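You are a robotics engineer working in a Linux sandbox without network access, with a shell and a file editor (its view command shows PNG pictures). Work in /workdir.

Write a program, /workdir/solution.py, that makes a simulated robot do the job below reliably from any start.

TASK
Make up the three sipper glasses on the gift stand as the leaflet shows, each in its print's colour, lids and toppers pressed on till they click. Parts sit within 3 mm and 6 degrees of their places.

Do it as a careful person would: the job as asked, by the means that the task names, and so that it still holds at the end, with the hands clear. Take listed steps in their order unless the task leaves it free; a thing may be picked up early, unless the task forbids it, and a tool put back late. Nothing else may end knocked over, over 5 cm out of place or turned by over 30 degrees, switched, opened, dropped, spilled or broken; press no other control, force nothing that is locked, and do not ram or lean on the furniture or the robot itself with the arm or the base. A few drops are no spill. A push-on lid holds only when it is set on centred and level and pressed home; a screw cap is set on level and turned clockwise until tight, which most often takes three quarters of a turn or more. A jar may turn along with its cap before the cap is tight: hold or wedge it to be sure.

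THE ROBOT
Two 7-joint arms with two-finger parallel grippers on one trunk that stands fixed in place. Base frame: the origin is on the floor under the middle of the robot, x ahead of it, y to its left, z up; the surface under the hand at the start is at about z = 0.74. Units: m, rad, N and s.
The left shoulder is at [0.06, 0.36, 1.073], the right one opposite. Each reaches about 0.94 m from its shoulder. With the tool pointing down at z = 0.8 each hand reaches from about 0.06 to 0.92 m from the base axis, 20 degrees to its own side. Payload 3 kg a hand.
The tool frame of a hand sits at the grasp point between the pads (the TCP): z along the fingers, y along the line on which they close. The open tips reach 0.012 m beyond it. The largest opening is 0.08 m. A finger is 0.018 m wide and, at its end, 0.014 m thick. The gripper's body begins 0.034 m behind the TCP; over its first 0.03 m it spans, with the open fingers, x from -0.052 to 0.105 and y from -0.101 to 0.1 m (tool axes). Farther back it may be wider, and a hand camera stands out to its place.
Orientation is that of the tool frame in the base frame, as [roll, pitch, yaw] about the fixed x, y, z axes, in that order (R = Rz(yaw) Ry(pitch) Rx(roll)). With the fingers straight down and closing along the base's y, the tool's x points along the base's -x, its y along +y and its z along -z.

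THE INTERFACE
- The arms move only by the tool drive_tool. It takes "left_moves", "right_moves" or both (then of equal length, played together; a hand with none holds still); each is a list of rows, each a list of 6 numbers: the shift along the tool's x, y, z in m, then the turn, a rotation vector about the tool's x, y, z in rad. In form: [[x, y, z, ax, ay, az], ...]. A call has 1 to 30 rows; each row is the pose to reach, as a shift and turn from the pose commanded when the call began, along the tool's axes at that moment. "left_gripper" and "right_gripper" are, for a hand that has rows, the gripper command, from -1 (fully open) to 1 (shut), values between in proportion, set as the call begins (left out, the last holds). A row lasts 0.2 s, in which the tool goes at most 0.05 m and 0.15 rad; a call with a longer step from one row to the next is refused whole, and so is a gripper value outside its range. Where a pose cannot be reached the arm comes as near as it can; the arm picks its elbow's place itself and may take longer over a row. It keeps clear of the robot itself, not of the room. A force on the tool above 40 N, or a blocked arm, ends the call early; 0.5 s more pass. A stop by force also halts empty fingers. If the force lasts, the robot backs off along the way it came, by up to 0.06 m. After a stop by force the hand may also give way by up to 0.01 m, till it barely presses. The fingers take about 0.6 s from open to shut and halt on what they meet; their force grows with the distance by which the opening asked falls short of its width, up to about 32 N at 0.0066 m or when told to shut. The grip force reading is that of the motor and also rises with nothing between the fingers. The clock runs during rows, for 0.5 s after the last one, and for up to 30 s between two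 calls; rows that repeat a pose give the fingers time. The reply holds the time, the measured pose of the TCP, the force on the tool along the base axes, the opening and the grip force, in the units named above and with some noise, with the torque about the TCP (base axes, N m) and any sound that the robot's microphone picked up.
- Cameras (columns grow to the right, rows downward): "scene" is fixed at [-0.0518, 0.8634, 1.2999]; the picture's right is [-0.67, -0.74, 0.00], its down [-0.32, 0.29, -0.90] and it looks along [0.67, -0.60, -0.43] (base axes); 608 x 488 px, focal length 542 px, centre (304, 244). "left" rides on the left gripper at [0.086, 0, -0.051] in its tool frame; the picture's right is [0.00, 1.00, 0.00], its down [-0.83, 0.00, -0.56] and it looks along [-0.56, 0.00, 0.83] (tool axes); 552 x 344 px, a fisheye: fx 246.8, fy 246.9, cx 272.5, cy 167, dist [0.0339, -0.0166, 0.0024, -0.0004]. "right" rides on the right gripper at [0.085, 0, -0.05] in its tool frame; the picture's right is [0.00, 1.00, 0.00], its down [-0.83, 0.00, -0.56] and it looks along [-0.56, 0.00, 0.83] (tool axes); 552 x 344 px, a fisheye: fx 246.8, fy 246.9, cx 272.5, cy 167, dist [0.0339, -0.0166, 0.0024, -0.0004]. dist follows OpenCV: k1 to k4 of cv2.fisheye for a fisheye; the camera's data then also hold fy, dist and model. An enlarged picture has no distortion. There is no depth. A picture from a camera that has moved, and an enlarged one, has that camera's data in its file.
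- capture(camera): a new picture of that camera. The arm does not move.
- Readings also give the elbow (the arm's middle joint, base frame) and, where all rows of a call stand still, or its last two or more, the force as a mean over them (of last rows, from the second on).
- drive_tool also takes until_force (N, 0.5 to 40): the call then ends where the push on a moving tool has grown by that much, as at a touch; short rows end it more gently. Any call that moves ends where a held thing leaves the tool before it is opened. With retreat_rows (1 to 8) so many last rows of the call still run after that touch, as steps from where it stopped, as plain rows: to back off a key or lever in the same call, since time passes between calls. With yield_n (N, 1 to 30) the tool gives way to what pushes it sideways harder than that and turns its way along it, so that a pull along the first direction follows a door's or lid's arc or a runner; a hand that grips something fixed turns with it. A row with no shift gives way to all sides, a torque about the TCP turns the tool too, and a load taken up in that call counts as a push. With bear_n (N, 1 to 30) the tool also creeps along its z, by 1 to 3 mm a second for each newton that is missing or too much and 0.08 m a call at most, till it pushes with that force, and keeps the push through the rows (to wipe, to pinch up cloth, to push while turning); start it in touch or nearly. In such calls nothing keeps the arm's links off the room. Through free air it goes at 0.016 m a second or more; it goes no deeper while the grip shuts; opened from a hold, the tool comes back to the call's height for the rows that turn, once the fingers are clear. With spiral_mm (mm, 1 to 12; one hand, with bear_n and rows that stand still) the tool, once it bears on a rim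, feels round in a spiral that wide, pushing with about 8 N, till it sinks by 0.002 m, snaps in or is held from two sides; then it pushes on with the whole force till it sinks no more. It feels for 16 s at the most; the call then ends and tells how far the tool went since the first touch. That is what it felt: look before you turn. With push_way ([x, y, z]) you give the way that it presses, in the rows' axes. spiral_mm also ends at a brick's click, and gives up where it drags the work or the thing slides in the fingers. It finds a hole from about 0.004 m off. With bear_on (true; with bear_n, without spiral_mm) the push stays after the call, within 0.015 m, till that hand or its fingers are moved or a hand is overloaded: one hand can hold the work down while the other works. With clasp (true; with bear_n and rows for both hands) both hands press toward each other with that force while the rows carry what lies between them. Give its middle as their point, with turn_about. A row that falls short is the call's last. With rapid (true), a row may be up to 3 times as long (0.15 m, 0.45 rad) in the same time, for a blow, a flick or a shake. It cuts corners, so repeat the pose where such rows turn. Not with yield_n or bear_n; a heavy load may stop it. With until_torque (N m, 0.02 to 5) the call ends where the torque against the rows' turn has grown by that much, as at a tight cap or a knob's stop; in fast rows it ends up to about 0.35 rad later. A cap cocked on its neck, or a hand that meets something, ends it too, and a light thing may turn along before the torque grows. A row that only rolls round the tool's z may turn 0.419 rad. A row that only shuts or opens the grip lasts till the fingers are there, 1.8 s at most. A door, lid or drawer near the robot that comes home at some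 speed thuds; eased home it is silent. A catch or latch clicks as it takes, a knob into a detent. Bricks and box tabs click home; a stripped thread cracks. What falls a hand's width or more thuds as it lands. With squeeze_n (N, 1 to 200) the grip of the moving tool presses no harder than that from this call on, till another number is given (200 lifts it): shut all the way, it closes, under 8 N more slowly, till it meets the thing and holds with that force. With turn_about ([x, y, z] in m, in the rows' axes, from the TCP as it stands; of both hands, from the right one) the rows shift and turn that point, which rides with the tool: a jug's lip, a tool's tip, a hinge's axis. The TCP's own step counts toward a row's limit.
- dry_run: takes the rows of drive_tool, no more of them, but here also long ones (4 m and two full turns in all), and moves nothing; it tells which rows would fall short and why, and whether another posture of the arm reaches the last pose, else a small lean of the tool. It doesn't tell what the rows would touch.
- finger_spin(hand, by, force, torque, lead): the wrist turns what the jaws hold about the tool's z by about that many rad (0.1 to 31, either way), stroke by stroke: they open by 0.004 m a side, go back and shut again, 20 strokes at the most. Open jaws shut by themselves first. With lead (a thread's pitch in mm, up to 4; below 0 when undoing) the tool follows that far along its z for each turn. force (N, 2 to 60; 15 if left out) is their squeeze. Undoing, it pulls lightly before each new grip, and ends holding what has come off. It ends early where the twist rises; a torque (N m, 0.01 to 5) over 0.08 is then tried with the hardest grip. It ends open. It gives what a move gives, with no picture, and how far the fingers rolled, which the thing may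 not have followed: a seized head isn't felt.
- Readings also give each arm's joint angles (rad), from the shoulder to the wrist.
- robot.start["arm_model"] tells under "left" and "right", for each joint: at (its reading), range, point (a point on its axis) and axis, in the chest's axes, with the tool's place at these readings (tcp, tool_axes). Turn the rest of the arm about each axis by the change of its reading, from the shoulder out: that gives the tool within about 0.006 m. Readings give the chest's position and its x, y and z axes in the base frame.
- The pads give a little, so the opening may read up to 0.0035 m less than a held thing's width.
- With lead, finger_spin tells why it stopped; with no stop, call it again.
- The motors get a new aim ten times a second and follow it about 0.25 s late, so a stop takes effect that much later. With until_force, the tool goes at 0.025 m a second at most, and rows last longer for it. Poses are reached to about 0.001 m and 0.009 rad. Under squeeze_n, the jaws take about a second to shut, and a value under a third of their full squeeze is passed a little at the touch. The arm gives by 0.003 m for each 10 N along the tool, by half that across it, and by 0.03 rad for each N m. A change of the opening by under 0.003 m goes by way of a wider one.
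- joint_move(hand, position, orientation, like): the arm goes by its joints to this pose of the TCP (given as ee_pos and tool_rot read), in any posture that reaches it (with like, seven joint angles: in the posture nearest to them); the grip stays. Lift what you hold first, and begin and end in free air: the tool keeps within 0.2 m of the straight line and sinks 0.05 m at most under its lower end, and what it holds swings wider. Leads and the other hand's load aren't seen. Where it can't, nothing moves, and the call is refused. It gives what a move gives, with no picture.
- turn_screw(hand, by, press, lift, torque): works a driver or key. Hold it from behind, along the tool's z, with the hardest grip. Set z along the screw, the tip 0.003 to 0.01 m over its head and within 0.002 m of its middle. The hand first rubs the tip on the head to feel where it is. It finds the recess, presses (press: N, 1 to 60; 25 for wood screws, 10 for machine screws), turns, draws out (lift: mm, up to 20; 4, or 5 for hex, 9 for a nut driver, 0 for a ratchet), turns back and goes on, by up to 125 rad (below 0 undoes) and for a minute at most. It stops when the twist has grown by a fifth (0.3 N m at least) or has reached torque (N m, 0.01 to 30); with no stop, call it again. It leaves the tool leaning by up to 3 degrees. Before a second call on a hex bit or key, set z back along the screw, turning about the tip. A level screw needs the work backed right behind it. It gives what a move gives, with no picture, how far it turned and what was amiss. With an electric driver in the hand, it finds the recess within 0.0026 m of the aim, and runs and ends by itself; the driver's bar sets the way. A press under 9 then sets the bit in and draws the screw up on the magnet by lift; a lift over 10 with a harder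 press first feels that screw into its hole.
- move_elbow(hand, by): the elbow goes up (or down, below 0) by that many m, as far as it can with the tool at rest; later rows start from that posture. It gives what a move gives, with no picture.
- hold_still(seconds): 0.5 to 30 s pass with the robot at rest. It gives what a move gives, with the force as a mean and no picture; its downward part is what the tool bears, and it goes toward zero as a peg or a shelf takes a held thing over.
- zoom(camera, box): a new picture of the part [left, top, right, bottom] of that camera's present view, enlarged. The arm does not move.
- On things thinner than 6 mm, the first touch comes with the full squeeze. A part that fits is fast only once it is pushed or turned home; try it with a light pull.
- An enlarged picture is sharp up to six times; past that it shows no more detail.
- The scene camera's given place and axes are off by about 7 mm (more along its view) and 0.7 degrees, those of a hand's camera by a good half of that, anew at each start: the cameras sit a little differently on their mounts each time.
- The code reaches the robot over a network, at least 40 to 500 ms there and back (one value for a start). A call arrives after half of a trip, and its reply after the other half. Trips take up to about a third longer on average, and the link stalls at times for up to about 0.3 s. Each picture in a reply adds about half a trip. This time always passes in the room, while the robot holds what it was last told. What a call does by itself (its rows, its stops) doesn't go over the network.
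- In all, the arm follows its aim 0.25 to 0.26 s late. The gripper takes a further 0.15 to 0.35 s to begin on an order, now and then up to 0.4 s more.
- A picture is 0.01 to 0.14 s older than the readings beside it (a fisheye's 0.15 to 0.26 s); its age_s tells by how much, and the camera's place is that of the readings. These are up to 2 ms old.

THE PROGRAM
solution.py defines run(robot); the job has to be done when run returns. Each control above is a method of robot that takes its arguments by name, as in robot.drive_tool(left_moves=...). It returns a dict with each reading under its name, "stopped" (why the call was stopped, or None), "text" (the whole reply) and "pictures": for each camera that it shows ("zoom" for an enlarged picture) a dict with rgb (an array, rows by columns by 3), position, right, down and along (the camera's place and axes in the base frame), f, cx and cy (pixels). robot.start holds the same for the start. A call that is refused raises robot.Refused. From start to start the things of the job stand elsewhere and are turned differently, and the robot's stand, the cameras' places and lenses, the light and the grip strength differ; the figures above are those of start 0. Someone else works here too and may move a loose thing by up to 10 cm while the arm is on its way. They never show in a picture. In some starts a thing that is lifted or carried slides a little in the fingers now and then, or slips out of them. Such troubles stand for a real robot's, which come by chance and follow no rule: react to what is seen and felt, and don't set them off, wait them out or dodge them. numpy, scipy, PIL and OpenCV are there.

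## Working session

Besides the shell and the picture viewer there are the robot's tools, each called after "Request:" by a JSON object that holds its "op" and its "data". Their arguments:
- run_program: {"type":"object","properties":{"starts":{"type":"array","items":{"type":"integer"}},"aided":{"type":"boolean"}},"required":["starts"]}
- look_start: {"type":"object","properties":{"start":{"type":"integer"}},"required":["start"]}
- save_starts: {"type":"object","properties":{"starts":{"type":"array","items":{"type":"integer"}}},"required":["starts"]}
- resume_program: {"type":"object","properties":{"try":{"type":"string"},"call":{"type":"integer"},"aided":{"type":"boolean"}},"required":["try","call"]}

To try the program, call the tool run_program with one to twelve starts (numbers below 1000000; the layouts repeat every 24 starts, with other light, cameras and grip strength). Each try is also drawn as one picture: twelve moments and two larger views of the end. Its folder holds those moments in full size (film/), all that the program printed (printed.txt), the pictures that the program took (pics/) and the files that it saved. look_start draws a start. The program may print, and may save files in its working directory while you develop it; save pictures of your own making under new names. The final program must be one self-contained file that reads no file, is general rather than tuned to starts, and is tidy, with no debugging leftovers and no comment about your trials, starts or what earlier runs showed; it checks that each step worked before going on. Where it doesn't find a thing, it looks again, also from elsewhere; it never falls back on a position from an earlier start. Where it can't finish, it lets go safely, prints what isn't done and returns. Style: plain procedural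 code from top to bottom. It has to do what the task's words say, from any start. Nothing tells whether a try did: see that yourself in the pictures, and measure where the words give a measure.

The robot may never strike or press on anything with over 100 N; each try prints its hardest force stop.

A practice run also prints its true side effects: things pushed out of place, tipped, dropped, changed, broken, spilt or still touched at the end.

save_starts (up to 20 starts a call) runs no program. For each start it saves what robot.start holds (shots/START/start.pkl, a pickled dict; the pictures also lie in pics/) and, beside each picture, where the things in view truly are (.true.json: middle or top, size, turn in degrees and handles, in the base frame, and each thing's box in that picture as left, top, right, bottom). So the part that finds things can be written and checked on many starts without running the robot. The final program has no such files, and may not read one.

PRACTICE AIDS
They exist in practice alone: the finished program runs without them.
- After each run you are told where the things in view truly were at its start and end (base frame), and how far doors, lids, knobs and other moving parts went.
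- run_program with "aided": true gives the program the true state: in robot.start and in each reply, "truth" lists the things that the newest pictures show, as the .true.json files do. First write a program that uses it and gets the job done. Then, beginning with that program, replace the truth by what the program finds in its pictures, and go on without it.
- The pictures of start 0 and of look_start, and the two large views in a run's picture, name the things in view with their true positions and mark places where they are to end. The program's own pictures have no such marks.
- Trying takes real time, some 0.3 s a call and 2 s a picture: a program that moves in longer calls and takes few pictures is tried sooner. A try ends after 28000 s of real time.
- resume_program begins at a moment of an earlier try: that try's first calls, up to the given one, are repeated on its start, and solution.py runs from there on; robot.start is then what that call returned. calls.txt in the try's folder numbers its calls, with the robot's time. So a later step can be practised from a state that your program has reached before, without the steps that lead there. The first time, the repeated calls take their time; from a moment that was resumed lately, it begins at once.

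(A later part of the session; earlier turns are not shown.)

```bash
cd /workdir; cat dev/p2.py
```

```text
# ------------------------------------------------------------------ the parts

TABLE = 0.74
MAT = 0.749
COLOURS = ("purple", "pink", "yellow")
HUES = {"purple": (240, 300), "pink": (305, 355), "yellow": (28, 65), "wood": (15, 55), "teal": (150, 215)}


def tubes(*rows):
    """A shape made of upright tubes (x, y, inner radius, outer radius, bottom, top), given in mm."""
    return np.array(rows, float) / 1000


BAND = 0.048  # the height of a straw's white band over its middle
POCKETS = {"purple": -0.082, "pink": 0.0, "yellow": 0.082}
PETALS = [(9.2 * np.cos(a), 9.2 * np.sin(a), 0, 4.4, 1.7, 8.4) for a in np.arange(6) * np.pi / 3]
SHAPES = {
    "stand": tubes(*[(1000 * x, 0, *size) for x in POCKETS.values()
                     for size in ((29.6, 34, -1.3, 6.6), (0, 29.6, -2, 0))]),
    "boot": tubes((0, 0, 25.6, 28.7, -10.8, 10.5), (0, 0, 0, 25.6, -10.8, -8.5)),
    "glass": tubes((0, 0, 23.2, 24.9, -40.4, 43), (0, 0, 0, 23.2, -40.4, -36.5), (0, 0, 0, 22.6, -43, -40.4)),
    "lid": tubes((0, 0, 4.6, 26.5, -2, 8.9), (0, 0, 4.6, 20.7, -6.9, -2), (0, 0, 4.6, 19.4, -9, -6.9)),
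    "straw": tubes((0, 0, 2.9, 4.05, -66, 45.4), (0, 0, 2.9, 4.25, 45.4, 50.5), (0, 0, 2.9, 4.05, 50.5, 65.4)),
    "topper": tubes((0, 0, 4.3, 8, -9, 1.7), (0, 0, 0, 9.2, 1.7, 8.4), (0, 0, 0, 4.3, 8.4, 9), *PETALS),
    "holder": tubes((0, 0, 4.6, 12, -15, 15)),
}


def thing(kind, colour, p, R=np.eye(3)):
    return dict(kind=kind, colour=colour, p=np.array(p, float), R=R)


def flipped(part):
    return dict(part, R=part["R"] @ turn([np.pi, 0, 0]))


def half_height(kind):
    return SHAPES[kind][:, 5].max() / 2 - SHAPES[kind][:, 4].min() / 2


def radius(kind):
    shape = SHAPES[kind]
    return (np.hypot(shape[:, 0], shape[:, 1]) + shape[:, 3]).max()


def tilt(part):
    return angle(part["R"][:, 2], UP)


def circle(n):
    a = np.arange(n) * 2 * np.pi / n
    return np.c_[np.cos(a), np.sin(a), np.zeros(n)]


def inside(kind, points):
    shape = SHAPES[kind]
    r, z = np.linalg.norm(points[:, None, :2] - shape[:, :2], axis=-1), points[:, 2:]
    return ((r >= shape[:, 2]) & (r <= shape[:, 3]) & (z >= shape[:, 4]) & (z <= shape[:, 5])).any(-1)


@functools.lru_cache(None)
def rims(kind):
    """Points on the round edges of a shape, and the edges' directions there."""
    points, outward = [], []
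    for x, y, inner, outer, bottom, top in SHAPES[kind]:
        for r in (inner, outer)[int(inner == 0):]:
            ring = circle(int(4000 * r) + 24)
            points += [[x, y, z] + r * ring for z in (bottom, top)]
            outward += [ring, ring]
    points, outward = np.vstack(points), np.vstack(outward)
    solid = sum(inside(kind, points + a * outward + b * UP) for a in (-5e-5, 5e-5) for b in (-5e-5, 5e-5))
    return points[solid % 2 == 1], np.cross(UP, outward[solid % 2 == 1])


def hand_boxes(gap):
    """The hand as boxes in the tool frame, each with its range in x, y and z."""
    g = gap * 500
    finger = [(-9, 9, g, g + 14.5, -6, 12), (-10, 10, g + 8, g + 22, -16, -6), (-11, 11, g + 12, g + 27, -34, -16)]
    other = [(a, b, -d, -c, e, f) for a, b, c, d, e, f in finger]
    body = [(-21, 21, -102, 102, -60, -34), (-29, 29, -102, 102, -150, -60), (-53, -29, -30, 30, -84, -46),
            (72, 106, -14, 14, -88, -53), (29, 80, -8, 8, -100, -70), (-45, 45, -45, 45, -260, -100)]
    return np.reshape(finger + other + body, (-1, 3, 2)) / 1000


# ------------------------------------------------------------------ fitting a shape to pictures

def develop(picture):
    """Add to a picture its colour masks and the strength of its sharp edges by direction."""
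    soft = cv2.GaussianBlur(picture["rgb"].astype(np.float32) / 255, (0, 0), 0.9)
    balanced = soft / state["white"][picture["hand"]]
    hue, saturation, value = cv2.split(cv2.cvtColor(balanced, cv2.COLOR_RGB2HSV))
    masks = {name: (hue > low) & (hue < high) & (saturation > 0.3) & (value > 0.04)
             for name, (low, high) in HUES.items()}
    masks["yellow"] &= balanced[..., 1] - balanced[..., 2] > 0.34 * balanced[..., 0]
    masks["wood"] &= ~masks["yellow"]
    light = cv2.GaussianBlur(soft.max(2), (0, 0), 6) + 0.06
    dx, dy = (cv2.Sobel(soft, cv2.CV_32F, i, 1 - i) / (8 * light[..., None]) for i in (1, 0))
    tensor = np.dstack([(dx * dx).sum(2), (dx * dy).sum(2), (dy * dy).sum(2)])
    steep = np.sqrt(tensor[..., 0] + tensor[..., 2]) + 1e-6
    sharp = np.maximum(steep - 0.8 * cv2.morphologyEx(steep, cv2.MORPH_OPEN, np.ones((7, 7))), 0)
    sharp /= 0.006 + 1.5 * np.median(steep) + 3.0 / picture["f"]
    picture.update(masks=masks, hsv=np.float16([hue, saturation, value]), sharp=sharp, maps={},
                   clear=np.pad(np.ones(np.subtract(value.shape, 6), bool), 3),
                   edges=np.float32(tensor * ((sharp / steep) ** 2)[..., None]))
    return picture


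def sample(image, pixels):
    flat = pixels.reshape(-1, 2).astype(np.float32)
    padded = np.zeros((len(flat) // 512 * 512 + 512, 2), np.float32)
    padded[:len(flat)] = flat
    values = cv2.remap(np.asarray(image, np.float32), padded.reshape(-1, 512, 2), None, cv2.INTER_LINEAR)
    return values.reshape(len(padded), -1)[:len(flat)].reshape(pixels.shape[:-1] + image.shape[2:])


def edge_strength(edges, nx, ny):
    """How strong the edges are that run across this normal."""
    across = edges[..., 0] * nx * nx + 2 * edges[..., 1] * nx * ny + edges[..., 2] * ny * ny
    along = edges[..., 0] + edges[..., 2] - across
    return np.sqrt(np.maximum(across - 2 * along, 0))


def trust(strength):
    return 1 - 1.5 / (strength * np.sqrt(strength) + 1.5)


def pixel_size(picture, p):
    place, axes = camera(picture)
    return max((p - place) @ axes[:, 2], 0.02) / picture["f"]


def behind_hand(picture, points):
    """Which points the hand's own fingers and body hide from its camera."""
    p, R = picture["pose"]
    eye = (camera(picture)[0] - p) @ R
    way = ((points - p) @ R - eye)[:, None, :] + 1e-9
    boxes = hand_boxes(picture["gap"] + 0.0005)[:7]
    near, far = (boxes[..., 0] - 0.0007 - eye) / way, (boxes[..., 1] + 0.0007 - eye) / way
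    enter, leave = np.minimum(near, far).max(-1), np.maximum(near, far).min(-1)
    return ((enter < leave) & (enter < 1) & (leave > 0)).any(-1)


def behind(picture, part, points, skin=0.00012):
    """Which points the part, less a skin, hides from the camera."""
    shape = SHAPES[part["kind"]]
    way = ((camera(picture)[0] - points) @ part["R"])[:, None, :] + 1e-9
    points = (points - part["p"]) @ part["R"]
    start, flat = points[:, None, :2] - shape[:, :2], way[..., :2]
    t0, t1 = ((z - points[:, 2:]) / way[..., 2] for z in (shape[:, 4] + skin, shape[:, 5] - skin))
    first, last = np.maximum(np.minimum(t0, t1), 0), np.minimum(np.maximum(t0, t1), 1)
    nearest = np.clip(-(start * flat).sum(-1) / (flat * flat).sum(-1), first, np.maximum(first, last))
    a, b, c = (np.linalg.norm(start + t[..., None] * flat, axis=-1) for t in (first, nearest, last))
    return ((first < last) & (b < shape[:, 3] - skin) & (np.maximum(a, c) > shape[:, 2] + skin)).any(-1)


def outline(picture, part, known=()):
    """The part's edges that the picture can show: points, pixels and normals in the picture."""
    p, R = part["p"], part["R"]
    eye = (camera(picture)[0] - p) @ R
    points, tangents = ([column] for column in rims(part["kind"]))
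    for x, y, _, r, bottom, top in SHAPES[part["kind"]]:
        toward = eye[:2] - [x, y]
        heights = np.linspace(bottom, top, int(60 * np.sqrt(top - bottom) + 100 * (top - bottom)) + 2)[1:-1]
        for sign in (1, -1) if np.hypot(*toward) > r else ():
            a = heading(toward) + sign * np.arccos(r / np.hypot(*toward))
            points.append([x + r * np.cos(a), y + r * np.sin(a), 0] + heights[:, None] * UP)
            tangents.append(np.tile(UP, (len(heights), 1)))
    points, tangents = p + np.vstack(points) @ R.T, np.vstack(tangents) @ R.T
    shown = sample(picture["clear"], project(picture, points)) > 0.99
    shown[shown] = ~behind(picture, part, points[shown])
    shown[shown] = ~behind_hand(picture, points[shown])
    for other in known:
        shown[shown] = ~behind(picture, other, points[shown], -0.0005)
    pixels = project(picture, points[shown])
    along = unit(project(picture, points[shown] + 1e-4 * tangents[shown]) - pixels)
    return points[shown], pixels, along @ [[0, 1], [-1, 0]]


def edge_maps(picture, cell):
    """The picture's edges in eight directions, blurred, in cells of so many pixels."""
    if cell not in picture["maps"]:
        edges = cv2.blur(picture["edges"], (cell, cell))[::cell, ::cell] * np.float32(cell)
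        picture["maps"][cell] = np.array([
            np.uint8(255 * cv2.GaussianBlur(trust(edge_strength(edges, float(np.cos(a)), float(np.sin(a)))), (0, 0), 1))
            for a in np.arange(8) * np.pi / 8])
    return picture["maps"][cell]


def slide(pictures, part, shifts, known=()):
    """The part, moved by that one of the shifts which lays most of its outline on edges."""
    total, count = np.zeros(len(shifts)), 10
    for picture in pictures:
        points, _, normals = (column[::2] for column in outline(picture, part, known))
        cell = int(np.clip(0.0009 / pixel_size(picture, part["p"]), 1, 8))
        maps = edge_maps(picture, cell)
        place, axes = camera(picture)
        q = np.float32((points - place) @ axes).T[:, None] + np.float32(shifts @ axes).T[..., None]
        u, v = (np.clip(q[i] / q[2] * (picture["f"] / cell) + picture[middle] / cell + 0.5, 0, maps.shape[2 - i] - 1)
                .astype(np.int32) for i, middle in enumerate(("cx", "cy")))
        direction = np.round(heading(normals.T) * 8 / np.pi).astype(np.int32) % 8
        total += maps.take((direction * maps.shape[1] + v) * maps.shape[2] + u).sum(1) / 255
        count += len(points)
    return dict(part, p=part["p"] + shifts[total.argmax()], score=total.max() / count)


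def grid(reach, step=0.002):
    steps = step * np.arange(-round(reach / step), round(reach / step) + 1)
    return np.array([(x, y, 0) for x in steps for y in steps if np.hypot(x, y) <= reach + step / 2])


def cube(reach, step):
    return np.vstack([grid(reach, step) + UP * z for z in step * np.arange(-2, 3)])


def edge_offsets(picture, part, known, window):
    """For each outline point the distance (m) to the edge nearby, its weight and its change with the pose."""
    points, pixels, normals = outline(picture, part, known)
    size = pixel_size(picture, part["p"])
    width = max(window / size, 1.2)
    steps = np.linspace(-2 * width, 2 * width, 2 * int(np.clip(3 * width, 5, 30)) + 1)
    edges = sample(picture["edges"], pixels[:, None] + steps[:, None] * normals[:, None])
    strength = edge_strength(edges, normals[:, :1], normals[:, 1:])
    peak = (strength[:, 1:-1] >= strength[:, :-2]) & (strength[:, 1:-1] > strength[:, 2:])
    merit = peak * trust(strength[:, 1:-1]) * np.exp(-0.5 * (steps[1:-1] / width) ** 2)
    rows, best = np.arange(len(points)), merit.argmax(1)
    a, b, c = (strength[rows, best + i] for i in range(3))
    offset = steps[best + 1] + (steps[1] - steps[0]) * np.clip((a - c) / (2 * (a - 2 * b + c) - 1e-9), -0.5, 0.5)
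    slope = np.stack([((project(picture, points + 1e-4 * e) - pixels) * normals).sum(1) for e in np.eye(3)], 1)
    slope *= size / 1e-4
    return offset * size, merit[rows, best], np.c_[slope, np.cross(points - part["p"], slope)]


def fit(pictures, part, doubt, known=(), frame=np.eye(3), windows=(1.5, 1.2, 1, 0.7, 0.5, 0.35, 0.3, 0.3)):
    """Pull a part onto the pictures' edges; its score is the share of its outline that lies on them.

    doubt: how far the given pose may be off along (mm) and about (degrees) the frame's axes.
    """
    both = np.kron(np.eye(2), frame)
    prior = both @ np.diag(np.r_[np.divide(doubt[:3], 1000), np.radians(doubt[3:])] ** -2.0) @ both.T
    start = part
    for window in np.divide(windows, 1000):
        found = [edge_offsets(picture, part, known, window) for picture in pictures]
        offset, weight, slope = (np.concatenate(column) for column in zip(*found))
        if len(offset) < 20:
            return dict(start, score=0.0)
        score = weight.mean()
        weight = weight / (0.0003 + window / 2) ** 2
        away = np.r_[part["p"] - start["p"], turn_vector(part["R"] @ start["R"].T)]
        step = np.linalg.solve(slope.T @ (slope * weight[:, None]) + prior,
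                               slope.T @ (weight * offset) - prior @ away)
        part = dict(part, p=part["p"] + step[:3], R=turn(step[3:]) @ part["R"], score=score)
    return part


def colour_agreement(pictures, part, known):
    """How well the part's colour fills its outline and ends there."""
    agreed = [[False]]
    for picture in pictures:
        _, pixels, normals = outline(picture, part, known)
        step = normals * max(0.0012 / pixel_size(picture, part["p"]), 2)
        beside = np.vstack([pixels + step, pixels - step])
        place = camera(picture)[0]
        far = place + rays(picture, beside) * (np.linalg.norm(part["p"] - place) + 0.08)
        covered = behind(picture, part, far)
        judged = ~behind_hand(picture, far)
        for other in known:
            judged &= covered | ~behind(picture, other, far, -0.001)
        agreed.append(((sample(picture["masks"][part["colour"]], beside) > 0.5) == covered)[judged])
    return np.concatenate(agreed).mean()


def straw_paint(pictures, straw, height, known):
    """How much of a straw's colour shows at this height on its axis; a half where that can't be seen."""
    axis, painted = straw["R"][:, 2], [[0.5]]
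    for picture in pictures:
        place = camera(picture)[0]
        facing = unit(np.cross(axis, np.cross(place - straw["p"], axis)))
        points = straw["p"] + radius("straw") * facing + (height + np.linspace(-0.0015, 0.0015, 9))[:, None] * axis
        shown = (sample(picture["clear"], project(picture, points)) > 0.99) & ~behind_hand(picture, points)
        for other in known:
            beyond = 0.15 * (other["colour"] == straw["colour"] and other["kind"] not in ("glass", "holder"))
            shown &= ~behind(picture, other, points + beyond * unit(points - place), -0.001)
        painted.append(sample(picture["masks"][straw["colour"]], project(picture, points))[shown])
    return np.concatenate(painted).mean()


def edges_explained(pictures, part, known):
    """The share of the edges on the part's surface that its outline accounts for."""
    explained, total = 0.0, 1e-6
    for picture in pictures:
        pixels = np.int32(outline(picture, part, known)[1] + 0.5)
        if len(pixels) > 2:
            left, top, width, height = cv2.boundingRect(pixels)
            strong = trust(picture["sharp"][top:top + height, left:left + width] / 2) ** 2
            within, drawn = np.zeros((2, height, width), np.uint8)
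            cv2.fillConvexPoly(within, cv2.convexHull(pixels - [left, top]), 1)
            drawn[pixels[:, 1] - top, pixels[:, 0] - left] = 1
            reach = 1.6 + 0.0006 / pixel_size(picture, part["p"])
            near = cv2.distanceTransform(1 - drawn, cv2.DIST_L2, 3) < reach
            within &= picture["masks"][part["colour"]][top:top + height, left:left + width]
            explained += (strong * within * near).sum()
            total += (strong * within).sum()
    return explained / total


def best_match(pictures, guesses, shifts, doubt, known=(), frame=np.eye(3), tries=3):
    """Slide every guess over the pictures, fit the most promising ones and give the best."""
    def judged(part):
        if part["kind"] == "glass" or not part["colour"]:
            return part
        score = part["score"] * colour_agreement(pictures, part, known)
        if part["kind"] != "straw":
            return dict(part, score=score * edges_explained(pictures, part, known))
        runs_on = straw_paint(pictures, part, -half_height("straw") - 0.006, known) > 0.7
        return dict(part, score=score / 2 if runs_on else score)

    slid = sorted((slide(pictures, guess, shifts, known) for guess in guesses), key=by_score)
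    slid = sorted(map(judged, slid[:8 * tries]), key=by_score)
    return min((judged(fit(pictures, guess, doubt, known, frame)) for guess in slid[:tries]), key=by_score)


def by_score(part):
    return -part["score"]
```

```bash
cd /workdir; cat dev/p3.py; cat dev/dbg.py; cat an; cat mk; cat drops
```

```text
# ------------------------------------------------------------------ finding the things

HINT = 0.12     # the least score that is worth a closer look
FOUND = 0.3     # the least score that counts as a sighting
SURE = {"boot": 0.6, "glass": 0.65, "lid": 0.65, "straw": 0.52, "topper": 0.52}
CORNERS = list(itertools.product((0, 1), repeat=3))
CELL = 0.004
CELLS = np.dstack(np.meshgrid(np.arange(0.15, 1.2, CELL), np.arange(-0.75, 0.9, CELL), [MAT], indexing="ij"))
STAND_HEIGHT = 0.752
TABLE_DEPTH = 0.69
RESTING_TILTS = {"boot": (0, 10, 22, 90, 160, 180), "glass": (0, 90), "lid": (0, 10, 22, 90, 160, 180),
                 "straw": (90,), "topper": (0, 18, 62, 72, 90, 162, 180)}
PROPPED_TILTS = {"glass": (0, 8, 16, 76, 83, 90, 97, 104), "straw": (76, 83, 90, 97, 104)}


@functools.lru_cache(None)
def resting_turns(kind, propped):
    """The ways a part may rest on level ground, or else propped on other things."""
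    long = kind in ("glass", "straw")
    rolls = range(0, 60, 15) if kind == "topper" else (0,)
    turns = []
    for lean in np.radians(PROPPED_TILTS.get(kind, range(0, 181, 15)) if propped else RESTING_TILTS[kind]):
        count = int(np.sin(lean) * (60 if long else 24)) + 1
        turns += [turn(UP * way) @ turn([0, lean, 0]) @ turn(UP * np.radians(roll))
                  for way in np.arange(count) * 2 * np.pi / count for roll in rolls[::1 + (count > 12)]]
    return turns


def drop(kind, R):
    """How far a part reaches below its middle."""
    return -(rims(kind)[0] @ R[2]).min()


@functools.lru_cache(None)
def skin_points(kind):
    """Points about 5 mm apart on the outside of a shape."""
    points = []
    for x, y, inner, outer, bottom, top in SHAPES[kind]:
        rings = [(outer, z) for z in np.linspace(bottom, top, int((top - bottom) / 0.006) + 2)]
        rings += [(r, z) for r in np.arange(inner, outer - 0.003, 0.007) for z in (bottom, top)]
        points += [[x, y, z] + r * circle(int(1200 * r) + 4) for r, z in rings]
    if kind == "stand":
        points += [list(itertools.product(np.linspace(-0.125, 0.125, 36), np.linspace(-0.046, 0.046, 14), [-0.001]))]
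    return np.vstack(points)


def surface(part):
    return part["p"] + skin_points(part["kind"]) @ part["R"].T


def hand_corners(pose, gap):
    return pose[0] + hand_boxes(gap)[:, [0, 1, 2], CORNERS] @ pose[1].T


def on_table(p, margin=0.0):
    near, far, right, left = state["table"]
    return ((p[..., 0] > near + margin) & (p[..., 0] < far - margin)
            & (p[..., 1] > right + margin) & (p[..., 1] < left - margin))


def cover(picture, points, grow):
    """The pixels that the hull of the points covers."""
    place, axes = camera(picture)
    points = points[(points - place) @ axes[:, 2] > 0.02]
    mask = np.zeros(picture["rgb"].shape[:2], np.uint8)
    if len(points):
        hull = cv2.convexHull(np.int32(np.clip(project(picture, points), -20000, 20000)))
        cv2.fillConvexPoly(mask, hull, 1)
        cv2.polylines(mask, [hull], True, 1, 1 + int(2 * grow / pixel_size(picture, points.mean(0))))
    return mask > 0


def unexplained(picture, known, grow=0.002):
    """The pixels that show neither the hand, the leaflet nor a known thing."""
    if "free" not in picture:
        picture["free"] = ~np.any([cover(picture, box, 0.001)
                                   for box in hand_corners(picture["pose"], picture["gap"])[:7]], 0)
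    free = picture["free"] & ~cover(picture, state["leaflet"], 0.004)
    for part in known:
        free &= ~cover(picture, surface(part), grow)
    return free


def overhead(pictures, layer, known=(), height=MAT):
    """A map of the table: for each cell, the mean of that layer of the pictures that show it."""
    total = np.zeros(CELLS.shape[:2] + (2,), np.float32)
    for picture in pictures:
        free = unexplained(picture, known)
        total += sample(np.dstack([layer(picture) * free, free]), project(picture, CELLS + UP * (height - MAT)))
    return total[..., 0] / np.maximum(total[..., 1], 0.5)


def find_table(pictures):
    """The near, far, right and left edge of the table, where its light top meets the dark floor."""
    def light(picture):
        _, saturation, value = np.float32(picture["hsv"])
        grey = value * (saturation < 0.2)
        return (grey > 0.5 * np.percentile(grey, 90)) | picture["masks"]["teal"]

    top = overhead(pictures, light)
    xs, ys = CELLS[:, 0, 0], CELLS[0, :, 1]
    slope = ndimage.gaussian_filter1d(top[:, abs(ys - 0.05) < 0.45].mean(1), 2, order=1)
    near = xs[(slope * (xs < 0.65)).argmax()]
    slope = ndimage.gaussian_filter1d(top[abs(xs - near - 0.2) < 0.18].mean(0), 2, order=1)
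    return near, near + TABLE_DEPTH, ys[(slope * (ys < -0.33)).argmax()], ys[(slope * (ys > 0.43)).argmin()]


def triangulate(pictures):
    """Points in space, from details that two of the pictures share."""
    details = []
    for picture in pictures:
        spots, looks = cv2.SIFT_create(600).detectAndCompute(cv2.cvtColor(picture["rgb"], cv2.COLOR_RGB2GRAY), None)
        if len(spots) > 1:
            details.append((camera(picture)[0], rays(picture, [spot.pt for spot in spots]), looks))
    points = [np.zeros((0, 3))]
    for (a, rays_a, looks_a), (b, rays_b, looks_b) in itertools.combinations(details, 2):
        pairs = np.array([(m.queryIdx, m.trainIdx) for m in cv2.BFMatcher(crossCheck=True).match(looks_a, looks_b)])
        u, v = rays_a[pairs[:, 0]], rays_b[pairs[:, 1]]
        normal = np.cross(u, v)
        spread = (normal ** 2).sum(1) + 1e-12
        distance = (np.cross(b - a, v) * normal).sum(1) / spread
        points.append((a + u * distance[:, None])[(abs(unit(normal) @ (b - a)) < 0.002) & (spread > 0.02)])
    return np.vstack(points)


def find_leaflet(pictures):
    """Points on the leaflet, a tent card 0.42 m wide whose printed side leans back by 30 degrees."""
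    points = triangulate(pictures)
    points = points[(points[:, 2] > TABLE + 0.025) & (points[:, 2] < TABLE + 0.26) & on_table(points)]
    printed, axes = points[:0], None
    for yaw in np.radians(np.arange(-45, 45, 0.5)):
        trial = turn(UP * yaw) @ turn([0, np.radians(30), 0])
        depth = points @ trial[:, 0]
        level = abs(depth[:, None] - depth) < 0.003
        if len(points) and level.sum(1).max() > len(printed):
            printed, axes = points[level[level.sum(1).argmax()]], trial
    if len(printed) < 10:
        return np.zeros((0, 3))
    _, across, slant = axes.T
    foot = printed.mean(0) + slant * (TABLE - printed[:, 2].mean()) / slant[2]
    low, high = np.percentile((printed - foot) @ across, [5, 95])
    middles = np.arange(min(high - 0.21, 0), max(low + 0.21, 0.001), 0.001)
    lines = middles[:, None] + [-0.21, -0.202, -0.101, 0, 0.101, 0.202, 0.21]
    ruled = foot + lines[..., None, None] * across + np.linspace(0.01, 0.13, 30)[:, None] * slant
    ink = sum(sample(trust(cv2.blur(picture["sharp"], (3, 3))), project(picture, ruled)) for picture in pictures)
    foot = foot + middles[ink.sum((1, 2)).argmax()] * across
    front = np.array([foot + a * across + b * slant
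                      for a in np.linspace(-0.21, 0.21, 36) for b in np.linspace(0, 0.29, 25)])
    back = front + 2 * (0.29 - (front - foot) @ slant)[:, None] * slant * [1, 1, 0]
    return np.vstack([front, back[::2]])


def edges_on_table(picture):
    pixels = np.dstack(np.meshgrid(*map(np.arange, picture["clear"].shape[::-1])))
    return trust(picture["sharp"]) * picture["clear"] * on_table(at_height(picture, pixels, TABLE), 0.008)


def find_mats(pictures, known):
    """A map of the cells that the two mats cover, from the rectangles of their rims."""
    lines = overhead(pictures, lambda picture: cv2.blur(edges_on_table(picture), (5, 5)), known)
    mats = np.zeros_like(lines)
    for _ in range(2):
        matches = []
        for width, yaw in itertools.product((0.188, 0.204), range(-10, 11)):
            corners = cv2.boxPoints(((40, 40), (width / CELL, 0.262 / CELL), yaw))
            rim = cv2.polylines(np.zeros((81, 81), np.float32), [np.int32(corners * 8)], True, 1, shift=3)
            _, vote, _, middle = cv2.minMaxLoc(cv2.filter2D(lines * (1 - mats), -1, rim / rim.sum()))
            matches.append((vote, corners - 40 + middle))
        vote, corners = max(matches, key=lambda match: match[0])
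        if vote > 0.2:
            cv2.fillConvexPoly(mats, np.int32(corners * 8), 1, shift=3)
    return cv2.dilate(mats, np.ones((3, 3)))


def ground(points):
    """The height of the table or mat under the points."""
    return np.where(sample(state["mats"], (points[..., 1::-1] - CELLS[0, 0, 1::-1]) / CELL) > 0.5, MAT, TABLE)


def find_stand(pictures):
    """The stand, as a wooden board with a purple, a pink and a yellow place in a row."""
    maps = {name: overhead(pictures, lambda picture: picture["masks"][name]) for name in COLOURS + ("wood",)}
    marks = [("wood", x, y) for x in np.linspace(-0.115, 0.115, 9) for y in (-0.038, 0.038)]
    marks += [(colour, POCKETS[colour] + x, y) for colour in COLOURS for x, y, _ in 0.016 * circle(6)]
    middles = np.argwhere((cv2.blur(maps["wood"], (25, 25)) > 0.15) & on_table(CELLS))
    yaws = np.radians(np.arange(0, 360, 3))
    votes = np.zeros((len(yaws), len(middles)))
    for row, yaw in zip(votes, yaws):
        for name, x, y in marks:
            row += sample(maps[name], (middles + turn(UP * yaw)[:2, :2] @ [x, y] / CELL)[:, ::-1]) / len(marks)
    if votes.size == 0 or votes.max() < 0.45:
        return None
    i, j = np.unravel_index(votes.argmax(), votes.shape)
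    p = np.r_[CELLS[tuple(middles[j])][:2], STAND_HEIGHT]
    guesses = [thing("stand", None, p, turn(UP * (yaws[i] + a))) for a in np.radians(np.arange(-6, 7, 1.5))]
    views = sorted(pictures, key=lambda picture: -in_view(picture, guesses[0]))[:2]
    return best_match(views, guesses, grid(0.01, 0.001), [3, 3, 0.1, 0.01, 0.01, 2])


def peaks(density, blur, least):
    """The places on the table where a blurred map is highest, the best one first."""
    density = cv2.GaussianBlur(density, (0, 0), blur / CELL)
    top = (density == ndimage.maximum_filter(density, 7)) & (density > least) & on_table(CELLS)
    return CELLS[top][np.argsort(-density[top])][:8]


def guesses_for(pictures, kind, colour, known, propped):
    """Groups of poses to try, one group for each place where the pictures hint at such a part."""
    def paint(picture):
        return picture["masks"][colour]

    alike = [part for part in known if part["colour"] == colour or part["kind"] == "stand" and not propped]
    groups = []
    if kind == "glass":
        places = peaks(overhead(pictures, edges_on_table, known, MAT + 0.015), 0.014, 0.06)
    elif kind == "straw":
        column = sum(overhead(pictures, paint, alike, MAT + z) for z in np.linspace(0.035, 0.105, 6)) / 6
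        groups = [[thing(kind, colour, np.r_[p[:2], TABLE + half_height(kind)])] for p in peaks(column, 0.002, 0.25)]
        places = peaks(overhead(pictures, paint, alike), 0.035, 0.035)
    else:
        places = peaks(overhead(pictures, paint, alike, MAT + 0.007 + 0.005 * propped), radius(kind) / 2, 0.45)
    return groups + [[thing(kind, colour, np.r_[p[:2], TABLE + drop(kind, R)], R)
                      for R in resting_turns(kind, propped)] for p in places]


def blanked(picture, mask):
    """A copy of the picture in which the masked pixels count as hidden."""
    clear = picture["clear"] & ~mask
    return dict(picture, clear=clear, edges=picture["edges"] * clear[..., None], maps={})


def in_view(picture, part):
    """The share of the part that lies within the picture and clear of the hand."""
    points = surface(part)[::7]
    return (sample(picture["clear"], project(picture, points)) * ~behind_hand(picture, points)).mean()


def views_of(pictures, part):
    """Up to three pictures of one hand that show the part well."""
    shares = [(in_view(picture, part) - 20 * pixel_size(picture, part["p"]), i) for i, picture in enumerate(pictures)]
    good = [pictures[i] for share, i in sorted(shares, reverse=True) if share > 0.6 * max(shares)[0] > 0.1]
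    return max(([picture for picture in good if picture["hand"] == hand][:3] for hand in HANDS), key=len)


def around(part, known):
    return [other for other in known if other is not part and np.linalg.norm(other["p"] - part["p"]) < 0.2]


def find(pictures, kind, colour, known, propped=False):
    """Sightings of such a part that are none of the known things, the best one first."""
    if kind == "glass":
        hiding = [part for part in known if part["kind"] != "stand" or not propped]
        wood = [ndimage.binary_dilation(picture["masks"]["wood"], iterations=2) for picture in pictures]
        pictures = [blanked(picture, ~unexplained(picture, hiding, 0.003) | mask & (not propped))
                    for picture, mask in zip(pictures, wood)]
    flat = grid(0.035, 0.0025) if kind == "glass" else grid(0.009 + 0.006 * propped, 0.0015)
    shifts = np.vstack([flat + UP * z for z in np.arange(5 if propped else 3) * (MAT - TABLE) / 2])
    doubt = [4, 4, 1, 1, 1, 1] if kind == "straw" else [4, 4, 2, 6, 6, 6]
    found = []
    for group in guesses_for(pictures, kind, colour, known, propped):
        views = views_of(pictures, group[0])
        if views:
            part = best_match(views, group, shifts, doubt, around(group[0], known))
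            found.append(dict(part, score=part["score"] * max(in_view(view, part) for view in views)))
    return sorted((part for part in found if part["score"] > HINT and on_table(part["p"])), key=by_score)


def find_best(pictures, kind, colour, known):
    """The best sighting of a coloured part, or None. One that was dropped may be propped on the stand."""
    found = find(pictures, kind, colour, known)
    if not found or found[0]["score"] < FOUND:
        found += find(pictures, kind, colour, known, propped=True)
    return min(found, key=by_score, default=None)


def print_marks(picture, glass):
    """How much fine print of each colour the picture shows on the band of the glass that is printed."""
    outward = circle(392) @ glass["R"].T
    wall = glass["p"] + radius("glass") * outward + np.arange(-0.011, 0.026, 0.0004)[:, None, None] * glass["R"][:, 2]
    facing = abs((unit(camera(picture)[0] - wall) * outward).sum(-1)) > 0.2
    hue, saturation, value = np.float32(picture["hsv"])
    tinted = np.clip(5 * saturation - 0.4, 0, 1) * (value > 0.08)
    strokes = [np.uint8(line) for line in (np.ones((1, 13)), np.ones((13, 1)), np.eye(9), np.eye(9)[::-1])]
    marks = []
    for colour in COLOURS:
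        low, high = HUES[colour]
        ink, alike = (sample(tinted * (hue > low - wider) * (hue < high + wider), project(picture, wall))
                      for wider in (0, 18))
        coarse = np.max([cv2.morphologyEx(alike, cv2.MORPH_OPEN, line) for line in strokes], 0)
        marks.append((np.maximum(ink - cv2.dilate(coarse, np.ones((3, 3))), 0) * facing).sum())
    return np.array(marks)
# ---- development wrappers
import time as _time, pickle as _pickle, traceback as _tb
np.set_printoptions(precision=4, suppress=True, linewidth=200)
_D = dict(n=0, t0=_time.time(), truth=[], log=[], k=0, out=open('log.txt', 'w'))
_KIND = {'glass boot': 'boot', 'sipper lid': 'lid', 'straw topper': 'topper', 'straw': 'straw', 'sipper glass': 'glass', 'gift stand': 'stand'}
_STANDS = {0: [0.61, 0.184], 1: [0.705, 0.213], 2: [0.716, 0.192], 3: [0.785, 0.153], 4: [0.614, 0.17], 5: [0.4, 0.213], 6: [0.622, 0.183], 7: [0.817, 0.185], 8: [0.723, 0.165], 9: [0.616, 0.085], 10: [0.599, 0.18], 11: [0.511, 0.202]}
_DROPS = {1:'b0.5 b1.98 g0.4 g1.95 l0.5 l1.95', 3:'s0.5 t0.5 t1.85 t2.99'}
def _p(*a):
    print('%4d %4d' % (_time.time() - _D['t0'], state['reply'].get('clock', 0)), *a, file=_D['out'], flush=True)
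def _truth(part):
    c = [t for t in _D['truth'] if [v for k, v in _KIND.items() if t['name'].endswith(k)][:1] == [part['kind']] and (part['kind'] in ('glass', 'stand') or t['name'].startswith(part['colour']))]
    return min(c, key=lambda t: np.linalg.norm(t['centre'] - part['p'])) if c else None
def _err(part):
    if part is None: return 'None'
    t = _truth(part)
    s = '%s %s sc%d tilt%.1f' % ((part['colour'] or '-')[:3], part['kind'], 100 * part.get('score', 0), tilt(part))
    return s + (' err%s/%d' % (((part['p'] - t['centre'] - UP * .003 * (part['kind'] == 'stand')) * 1000).round(1), t['tilt']) if t else ' at %s' % part['p'].round(3))
def _save(tag, pictures, parts, known=()):
    ims = []
    for pic in pictures:
        im = np.clip(pic['rgb'] * 1.25, 0, 255).astype(np.uint8)
        for part in parts:
            if part:
                for u in outline(pic, part, known)[1]: cv2.circle(im, (int(u[0] * 8), int(u[1] * 8)), 6, (0, 255, 0), -1, cv2.LINE_AA, 3)
        ims.append(cv2.resize(im, (552, 552)))
    _D['k'] += 1
    cv2.imwrite('d%03d_%s.jpg' % (_D['k'], tag), np.hstack(ims)[..., ::-1])
    return 'd%03d' % _D['k']
def _light(x):
    if isinstance(x, dict) and 'rgb' in x: return {k: v for k, v in x.items() if k in ('position', 'axes', 'f', 'cx', 'cy', 'hand', 'pose', 'gap', 'n', 'truth')}
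    if isinstance(x, (list, tuple)): return type(x)(map(_light, x))
    return x
def _snap(tag, *a):
    _D['log'].append((tag, _D['k'] + 1, _pickle.dumps((_light(a), {k: state[k] for k in ('things', 'done', 'mount_error', 'table') if k in state}))))
def _wrap(name):
    def deco(f):
        g = globals()[name]
        globals()[name] = lambda *a, **k: f(g, *a, **k)
    return deco
def _watch(truth):
    cur = _D.get('key')
    for t in truth:
        if 'glass' == t['name'].split()[-1] or 'centre' not in t: continue
        old = _D.setdefault('seen', {}).get(t['name'])
        twins = sum(u['name'] == t['name'] for u in truth) > 1 or 'holder' in t['name']
        if old is not None and not twins and np.linalg.norm(np.subtract(old['centre'], t['centre'])) > 0.004:
            mine = any(t['name'].startswith(k[1]) and t['name'].endswith(k[0]) for k in _D.get('touched', []))
            if not mine: _p('!! TRUTH moved', t['name'], old['centre'], '>', t['centre'], t['tilt'])
        _D['seen'][t['name']] = t
class _Rob:
    def __init__(s, r): s.r = r; s.start = r.start; s.Refused = r.Refused
    def __getattr__(s, n):
        def call(**k):
            try: r = getattr(s.r, n)(**k)
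            except s.Refused as e: _p('!! refused', n, str(e)[:150]); raise
            if n == 'zoom': _D['truth'] = r.get('truth', []); _watch(_D['truth'])
            if isinstance(r, dict) and 'right_elbow' in r:
                for h in HANDS:
                    q = np.array(r[h + '_joint angles']); e = r[h + '_elbow']
                    if h == 'right' and e[1] < -0.43 or abs(q[2]) > 1.2:
                        if _D.get('elb', -99) < r['clock'] - 15: _p('!  elbow', n, h, e, q.round(1), r[h + '_ee_pos'])
                        _D['elb'] = r['clock']
            if n in ('move_elbow', 'joint_move'): _D[n] = _D.get(n, 0) + 1
            if 'leant' in r.get('text', '') if isinstance(r, dict) else 0: _p('!! leant', r['text'][r['text'].index('leant') - 30:][:90])
            if n in ('move_elbow', 'joint_move') and r['stopped']: _p('!!', n, r['stopped'][:120])
            if n == 'dry_run': _D['dry'] = _D.get('dry', 0) + 1
            if n == 'drive_tool' and (r['stopped'] and 'as was asked' not in r['stopped'] or r.get('heard', 'snap') != 'snap'): _p('!! drive:', (r['stopped'] or '')[:160], r.get('heard', ''))
            return r
        return call
@_wrap('zoom')
def _(g, *a):
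    pic = g(*a); pic['n'] = _D['n']; pic['truth'] = _D['truth']; _D['n'] += 1; _D['log'].append(('pic', pic['n'], _light(pic))); return pic
@_wrap('move')
def _(g, hand, way, *a, **k):
    r = g(hand, way, *a, **k)
    if not r: _p('!! move failed', hand, way[-1][0].round(3), measured(hand)[0].round(3), 'gap', finger_gap(hand), state['reply']['text'][:0])
    return r
@_wrap('go_to_view')
def _(g, *a):
    r = g(*a)
    if not r: _p('!! no view')
    return r
_ls = least_squares
def least_squares(f, x, **k):
    r = _ls(f, x, **k); _D['res'] = abs(f(r.x)); _D['x'] = r.x; return r
@_wrap('measure_mount')
def _(g, hand, target):
    r = g(hand, target); e = _D['x']
    _p('mount' if r else '!! mount', hand, r, (e[:3] * 1000).round(1), np.degrees(e[3:6]).round(2), 'n', (len(_D['res']) - 7) // 4, 'res', np.percentile(_D['res'], [50, 90, 100]).round(1), _err(dict(target, p=e[6:])), target['p'].round(2)); return r
@_wrap('find_painted')
def _(g, pictures):
    _snap('stock', pictures); g(pictures)
@_wrap('find_glasses')
def _(g, pictures):
    _snap('glasses', pictures); g(pictures); miss = [k for k in ORDER if k not in state['things']]
    _p('!! stock' if miss or _D.get('key') else 'stock', np.array(state['table']), 'missing', miss, ' '.join('%s%s:%d%s' % (k[0][0], (k[1] or '-')[:2], 100 * v.get('score', 0), '/%d' % tilt(v) if tilt(v) > 8 else '') for k, v in state['things'].items() if k not in state['done'] and k[0] != 'holder'))
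@_wrap('print_marks')
def _(g, *a):
    r = g(*a); _p('   marks', r.round()); return r
@_wrap('examine')
def _(g, hand, part, R, known):
    r = g(hand, part, R, known); _snap('examine', r[1], part, known, r[0]); far = r[0] is None or np.linalg.norm(r[0]['p'] - part['p']) > 0.008
    _p('!! examine' if far else '  examine', hand, _err(r[0]), 'moved %.1f' % (1000 * np.linalg.norm(r[0]['p'] - part['p'])) if r[0] else '', _save('examine', r[1], [r[0] or part], around(part, known))); return r
def _desc(h, P):
    return '%d/%d' % (np.degrees(wrist_turn(h, *P)), angle(P[1][:, 2], -UP) * np.sign(P[1][2, 0]))
@_wrap('approach')
def _(g, key, early):
    _D['key'] = key; _p('PICK', key, 'early' * early); _snap('pick', key); job = g(key, early)
    if not job: _p('!! no job', key)
    return job
@_wrap('grip')
def _(g, job):
    _D.setdefault('touched', []).append(job['key']); _snap('job', job); r = g(job); h = job['hand']
    _p('  picked' if r else '!! pick failed', job['key'], h, _desc(h, job['pose']), '>', _desc(h, job['put']), job['goal'].get('on', 'rest%d' % tilt(job['goal'])), 'gap', finger_gap(h), 'off', ((measured(h)[0] - job['pose'][0]) * 1000).round(1), 'held', (job['held']['p'] * 1000).round(1) if 'held' in job else '')
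    return r
@_wrap('check_grip')
def _(g, job, pic):
    held = job['held']; g(job, pic); new = job['held']; _snap('grip', pic, held, new); part = carried(measured(job['hand']), new)
    odd = new is held or np.linalg.norm(new['p'] - held['p']) > 0.003 or angle(new['R'][:, 2], held['R'][:, 2]) > 3
    _p('!! grip' if odd else '  grip', _err(part), 'shift', ((new['p'] - held['p']) * 1000).round(1), 'turn %.1f' % angle(new['R'][:, 2], held['R'][:, 2]), _save('grip', [pic], [part]))
@_wrap('find_support')
def _(g, job, pictures):
    below = job['goal']['on']; old = state['things'][below]; _snap('support', job, pictures); ok = g(job, pictures); r = state['things'][below] if ok else None
    _p('  support' if r and np.linalg.norm(r['p'] - old['p']) < 0.005 else '!! support', _err(r), 'shift', ((r['p'] - old['p']) * 1000).round(1) if r else '', _save('support', pictures, [r or old], around(old, others(below, job['key'])))); return ok
@_wrap('push_in')
def _(g, job, nudge):
    r = g(job, nudge); c = carried(measured(job['hand']), job['held'])
    _p('  PUSH' if r else '!! PUSH', job['key'], r, nudge * 1000, ((c['p'] - job['goal']['p']) * 1000).round(1), state['heard']); return r
@_wrap('set_down')
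def _(g, job):
    t = state['reply']['clock']; r = g(job); c = carried(measured(job['hand']), job['held']); (r or state['reply']['clock'] > t) and _p('!  set down', job['key'], r, 'tilt', int(tilt(job['goal'])), ((c['p'] - job['goal']['p']) * 1000).round(1)); return r
@_wrap('put_aside')
def _(g, job):
    _p('!! put aside', job['key'], 'holds', holds(job)); _snap('aside', job); g(job)
@_wrap('sits_right')
def _(g, job):
    r = g(job); new = state['things'][job['key']]
    _p('  sits' if r else '!! sits', bool(r), _err(new), 'off', ((new['p'] - job['goal']['p']) * 1000).round(1)); return r
@_wrap('travel')
def _(g, hand, goal, gap=None, held=None):
    key = held and (held['kind'], held['colour'])
    if key in _D['drops'] and np.linalg.norm(goal[0] - measured(hand)[0]) > 0.08: _D['cut'] = _D['drops'].pop(key)
    return g(hand, goal, gap, held)
@_wrap('drive')
def _(g, hand, poses, gap=None, **k):
    if 'cut' not in _D: return g(hand, poses, gap, **k)
    f = _D.pop('cut'); n = max(1, int(f * len(poses)) - 2); g(hand, poses[:n]); g(hand, (poses[n:] + poses[-1:] * 3)[:3], finger_gap(hand) + 0.02)
    _p('!! FORCED DROP', _D['key'], f, poses[n - 1][0].round(3)); move(hand, [raised(measured(hand), 0.03)]); set_fingers(hand, 0); return False
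@_wrap('run')
def _(g, machine):
    st = [t['centre'] for t in machine.start.get('truth', []) if t['name'] == 'gift stand']
    lay = min(_STANDS, key=lambda k: np.linalg.norm(np.subtract(_STANDS[k], st[0][:2]))) if st else None
    _D['drops'] = {(dict(b='boot', g='glass', l='lid', s='straw', t='topper')[w[0]], COLOURS[int(w[1])]): float(w[2:]) for w in _DROPS.get(lay, '').split()}
    print('layout', lay, __import__('os').getcwd(), _D['drops'], file=_D['out'])
    try: g(_Rob(machine))
    except Exception: print(_tb.format_exc()[-700:]); _p('!!', _tb.format_exc())
    _p('!  END', len(state['done']), 'pics', _D['n'], 'dry', _D.get('dry'), 'elbow', _D.get('move_elbow'), 'jm', _D.get('joint_move'), 'MB', __import__('resource').getrusage(0).ru_maxrss // 1024)
    _pickle.dump(dict(log=_D['log'], state={k: v for k, v in state.items() if k not in ('reply',)}), open('log.pkl', 'wb'))
#!/bin/bash
# ./an RUN START [max lines]  anomalies of a try
grep -a -E '^ *[0-9]+ +[0-9]+ (!|mount)' runs/$1_start$2/log.txt | sed -E "s/[(),']//g; s/ +/ /g; s/^ //" | cut -d' ' -f2- | cut -c1-${W:-150} | head -${3:-40}
#!/bin/bash
# ./mk [dbg]  builds solution.py
cd /workdir
python3 - "$@" <<'P'
import sys
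parts=['p1','p2','p3','p4','p5']+sys.argv[1:]
open('solution.py','w').write('\n\n'.join(open(f'dev/{p}.py').read().strip('\n')+'\n' for p in parts))
P
python3 -m py_compile solution.py && wc -l solution.py; rm -rf __pycache__
#!/bin/bash
# ./drops "{1:'b0.5 g1.3'}"  sets the forced drops of the dbg build (kind, colour index, share of the way)
sed -i "s|^_DROPS = .*|_DROPS = $1|" /workdir/dev/dbg.py
```

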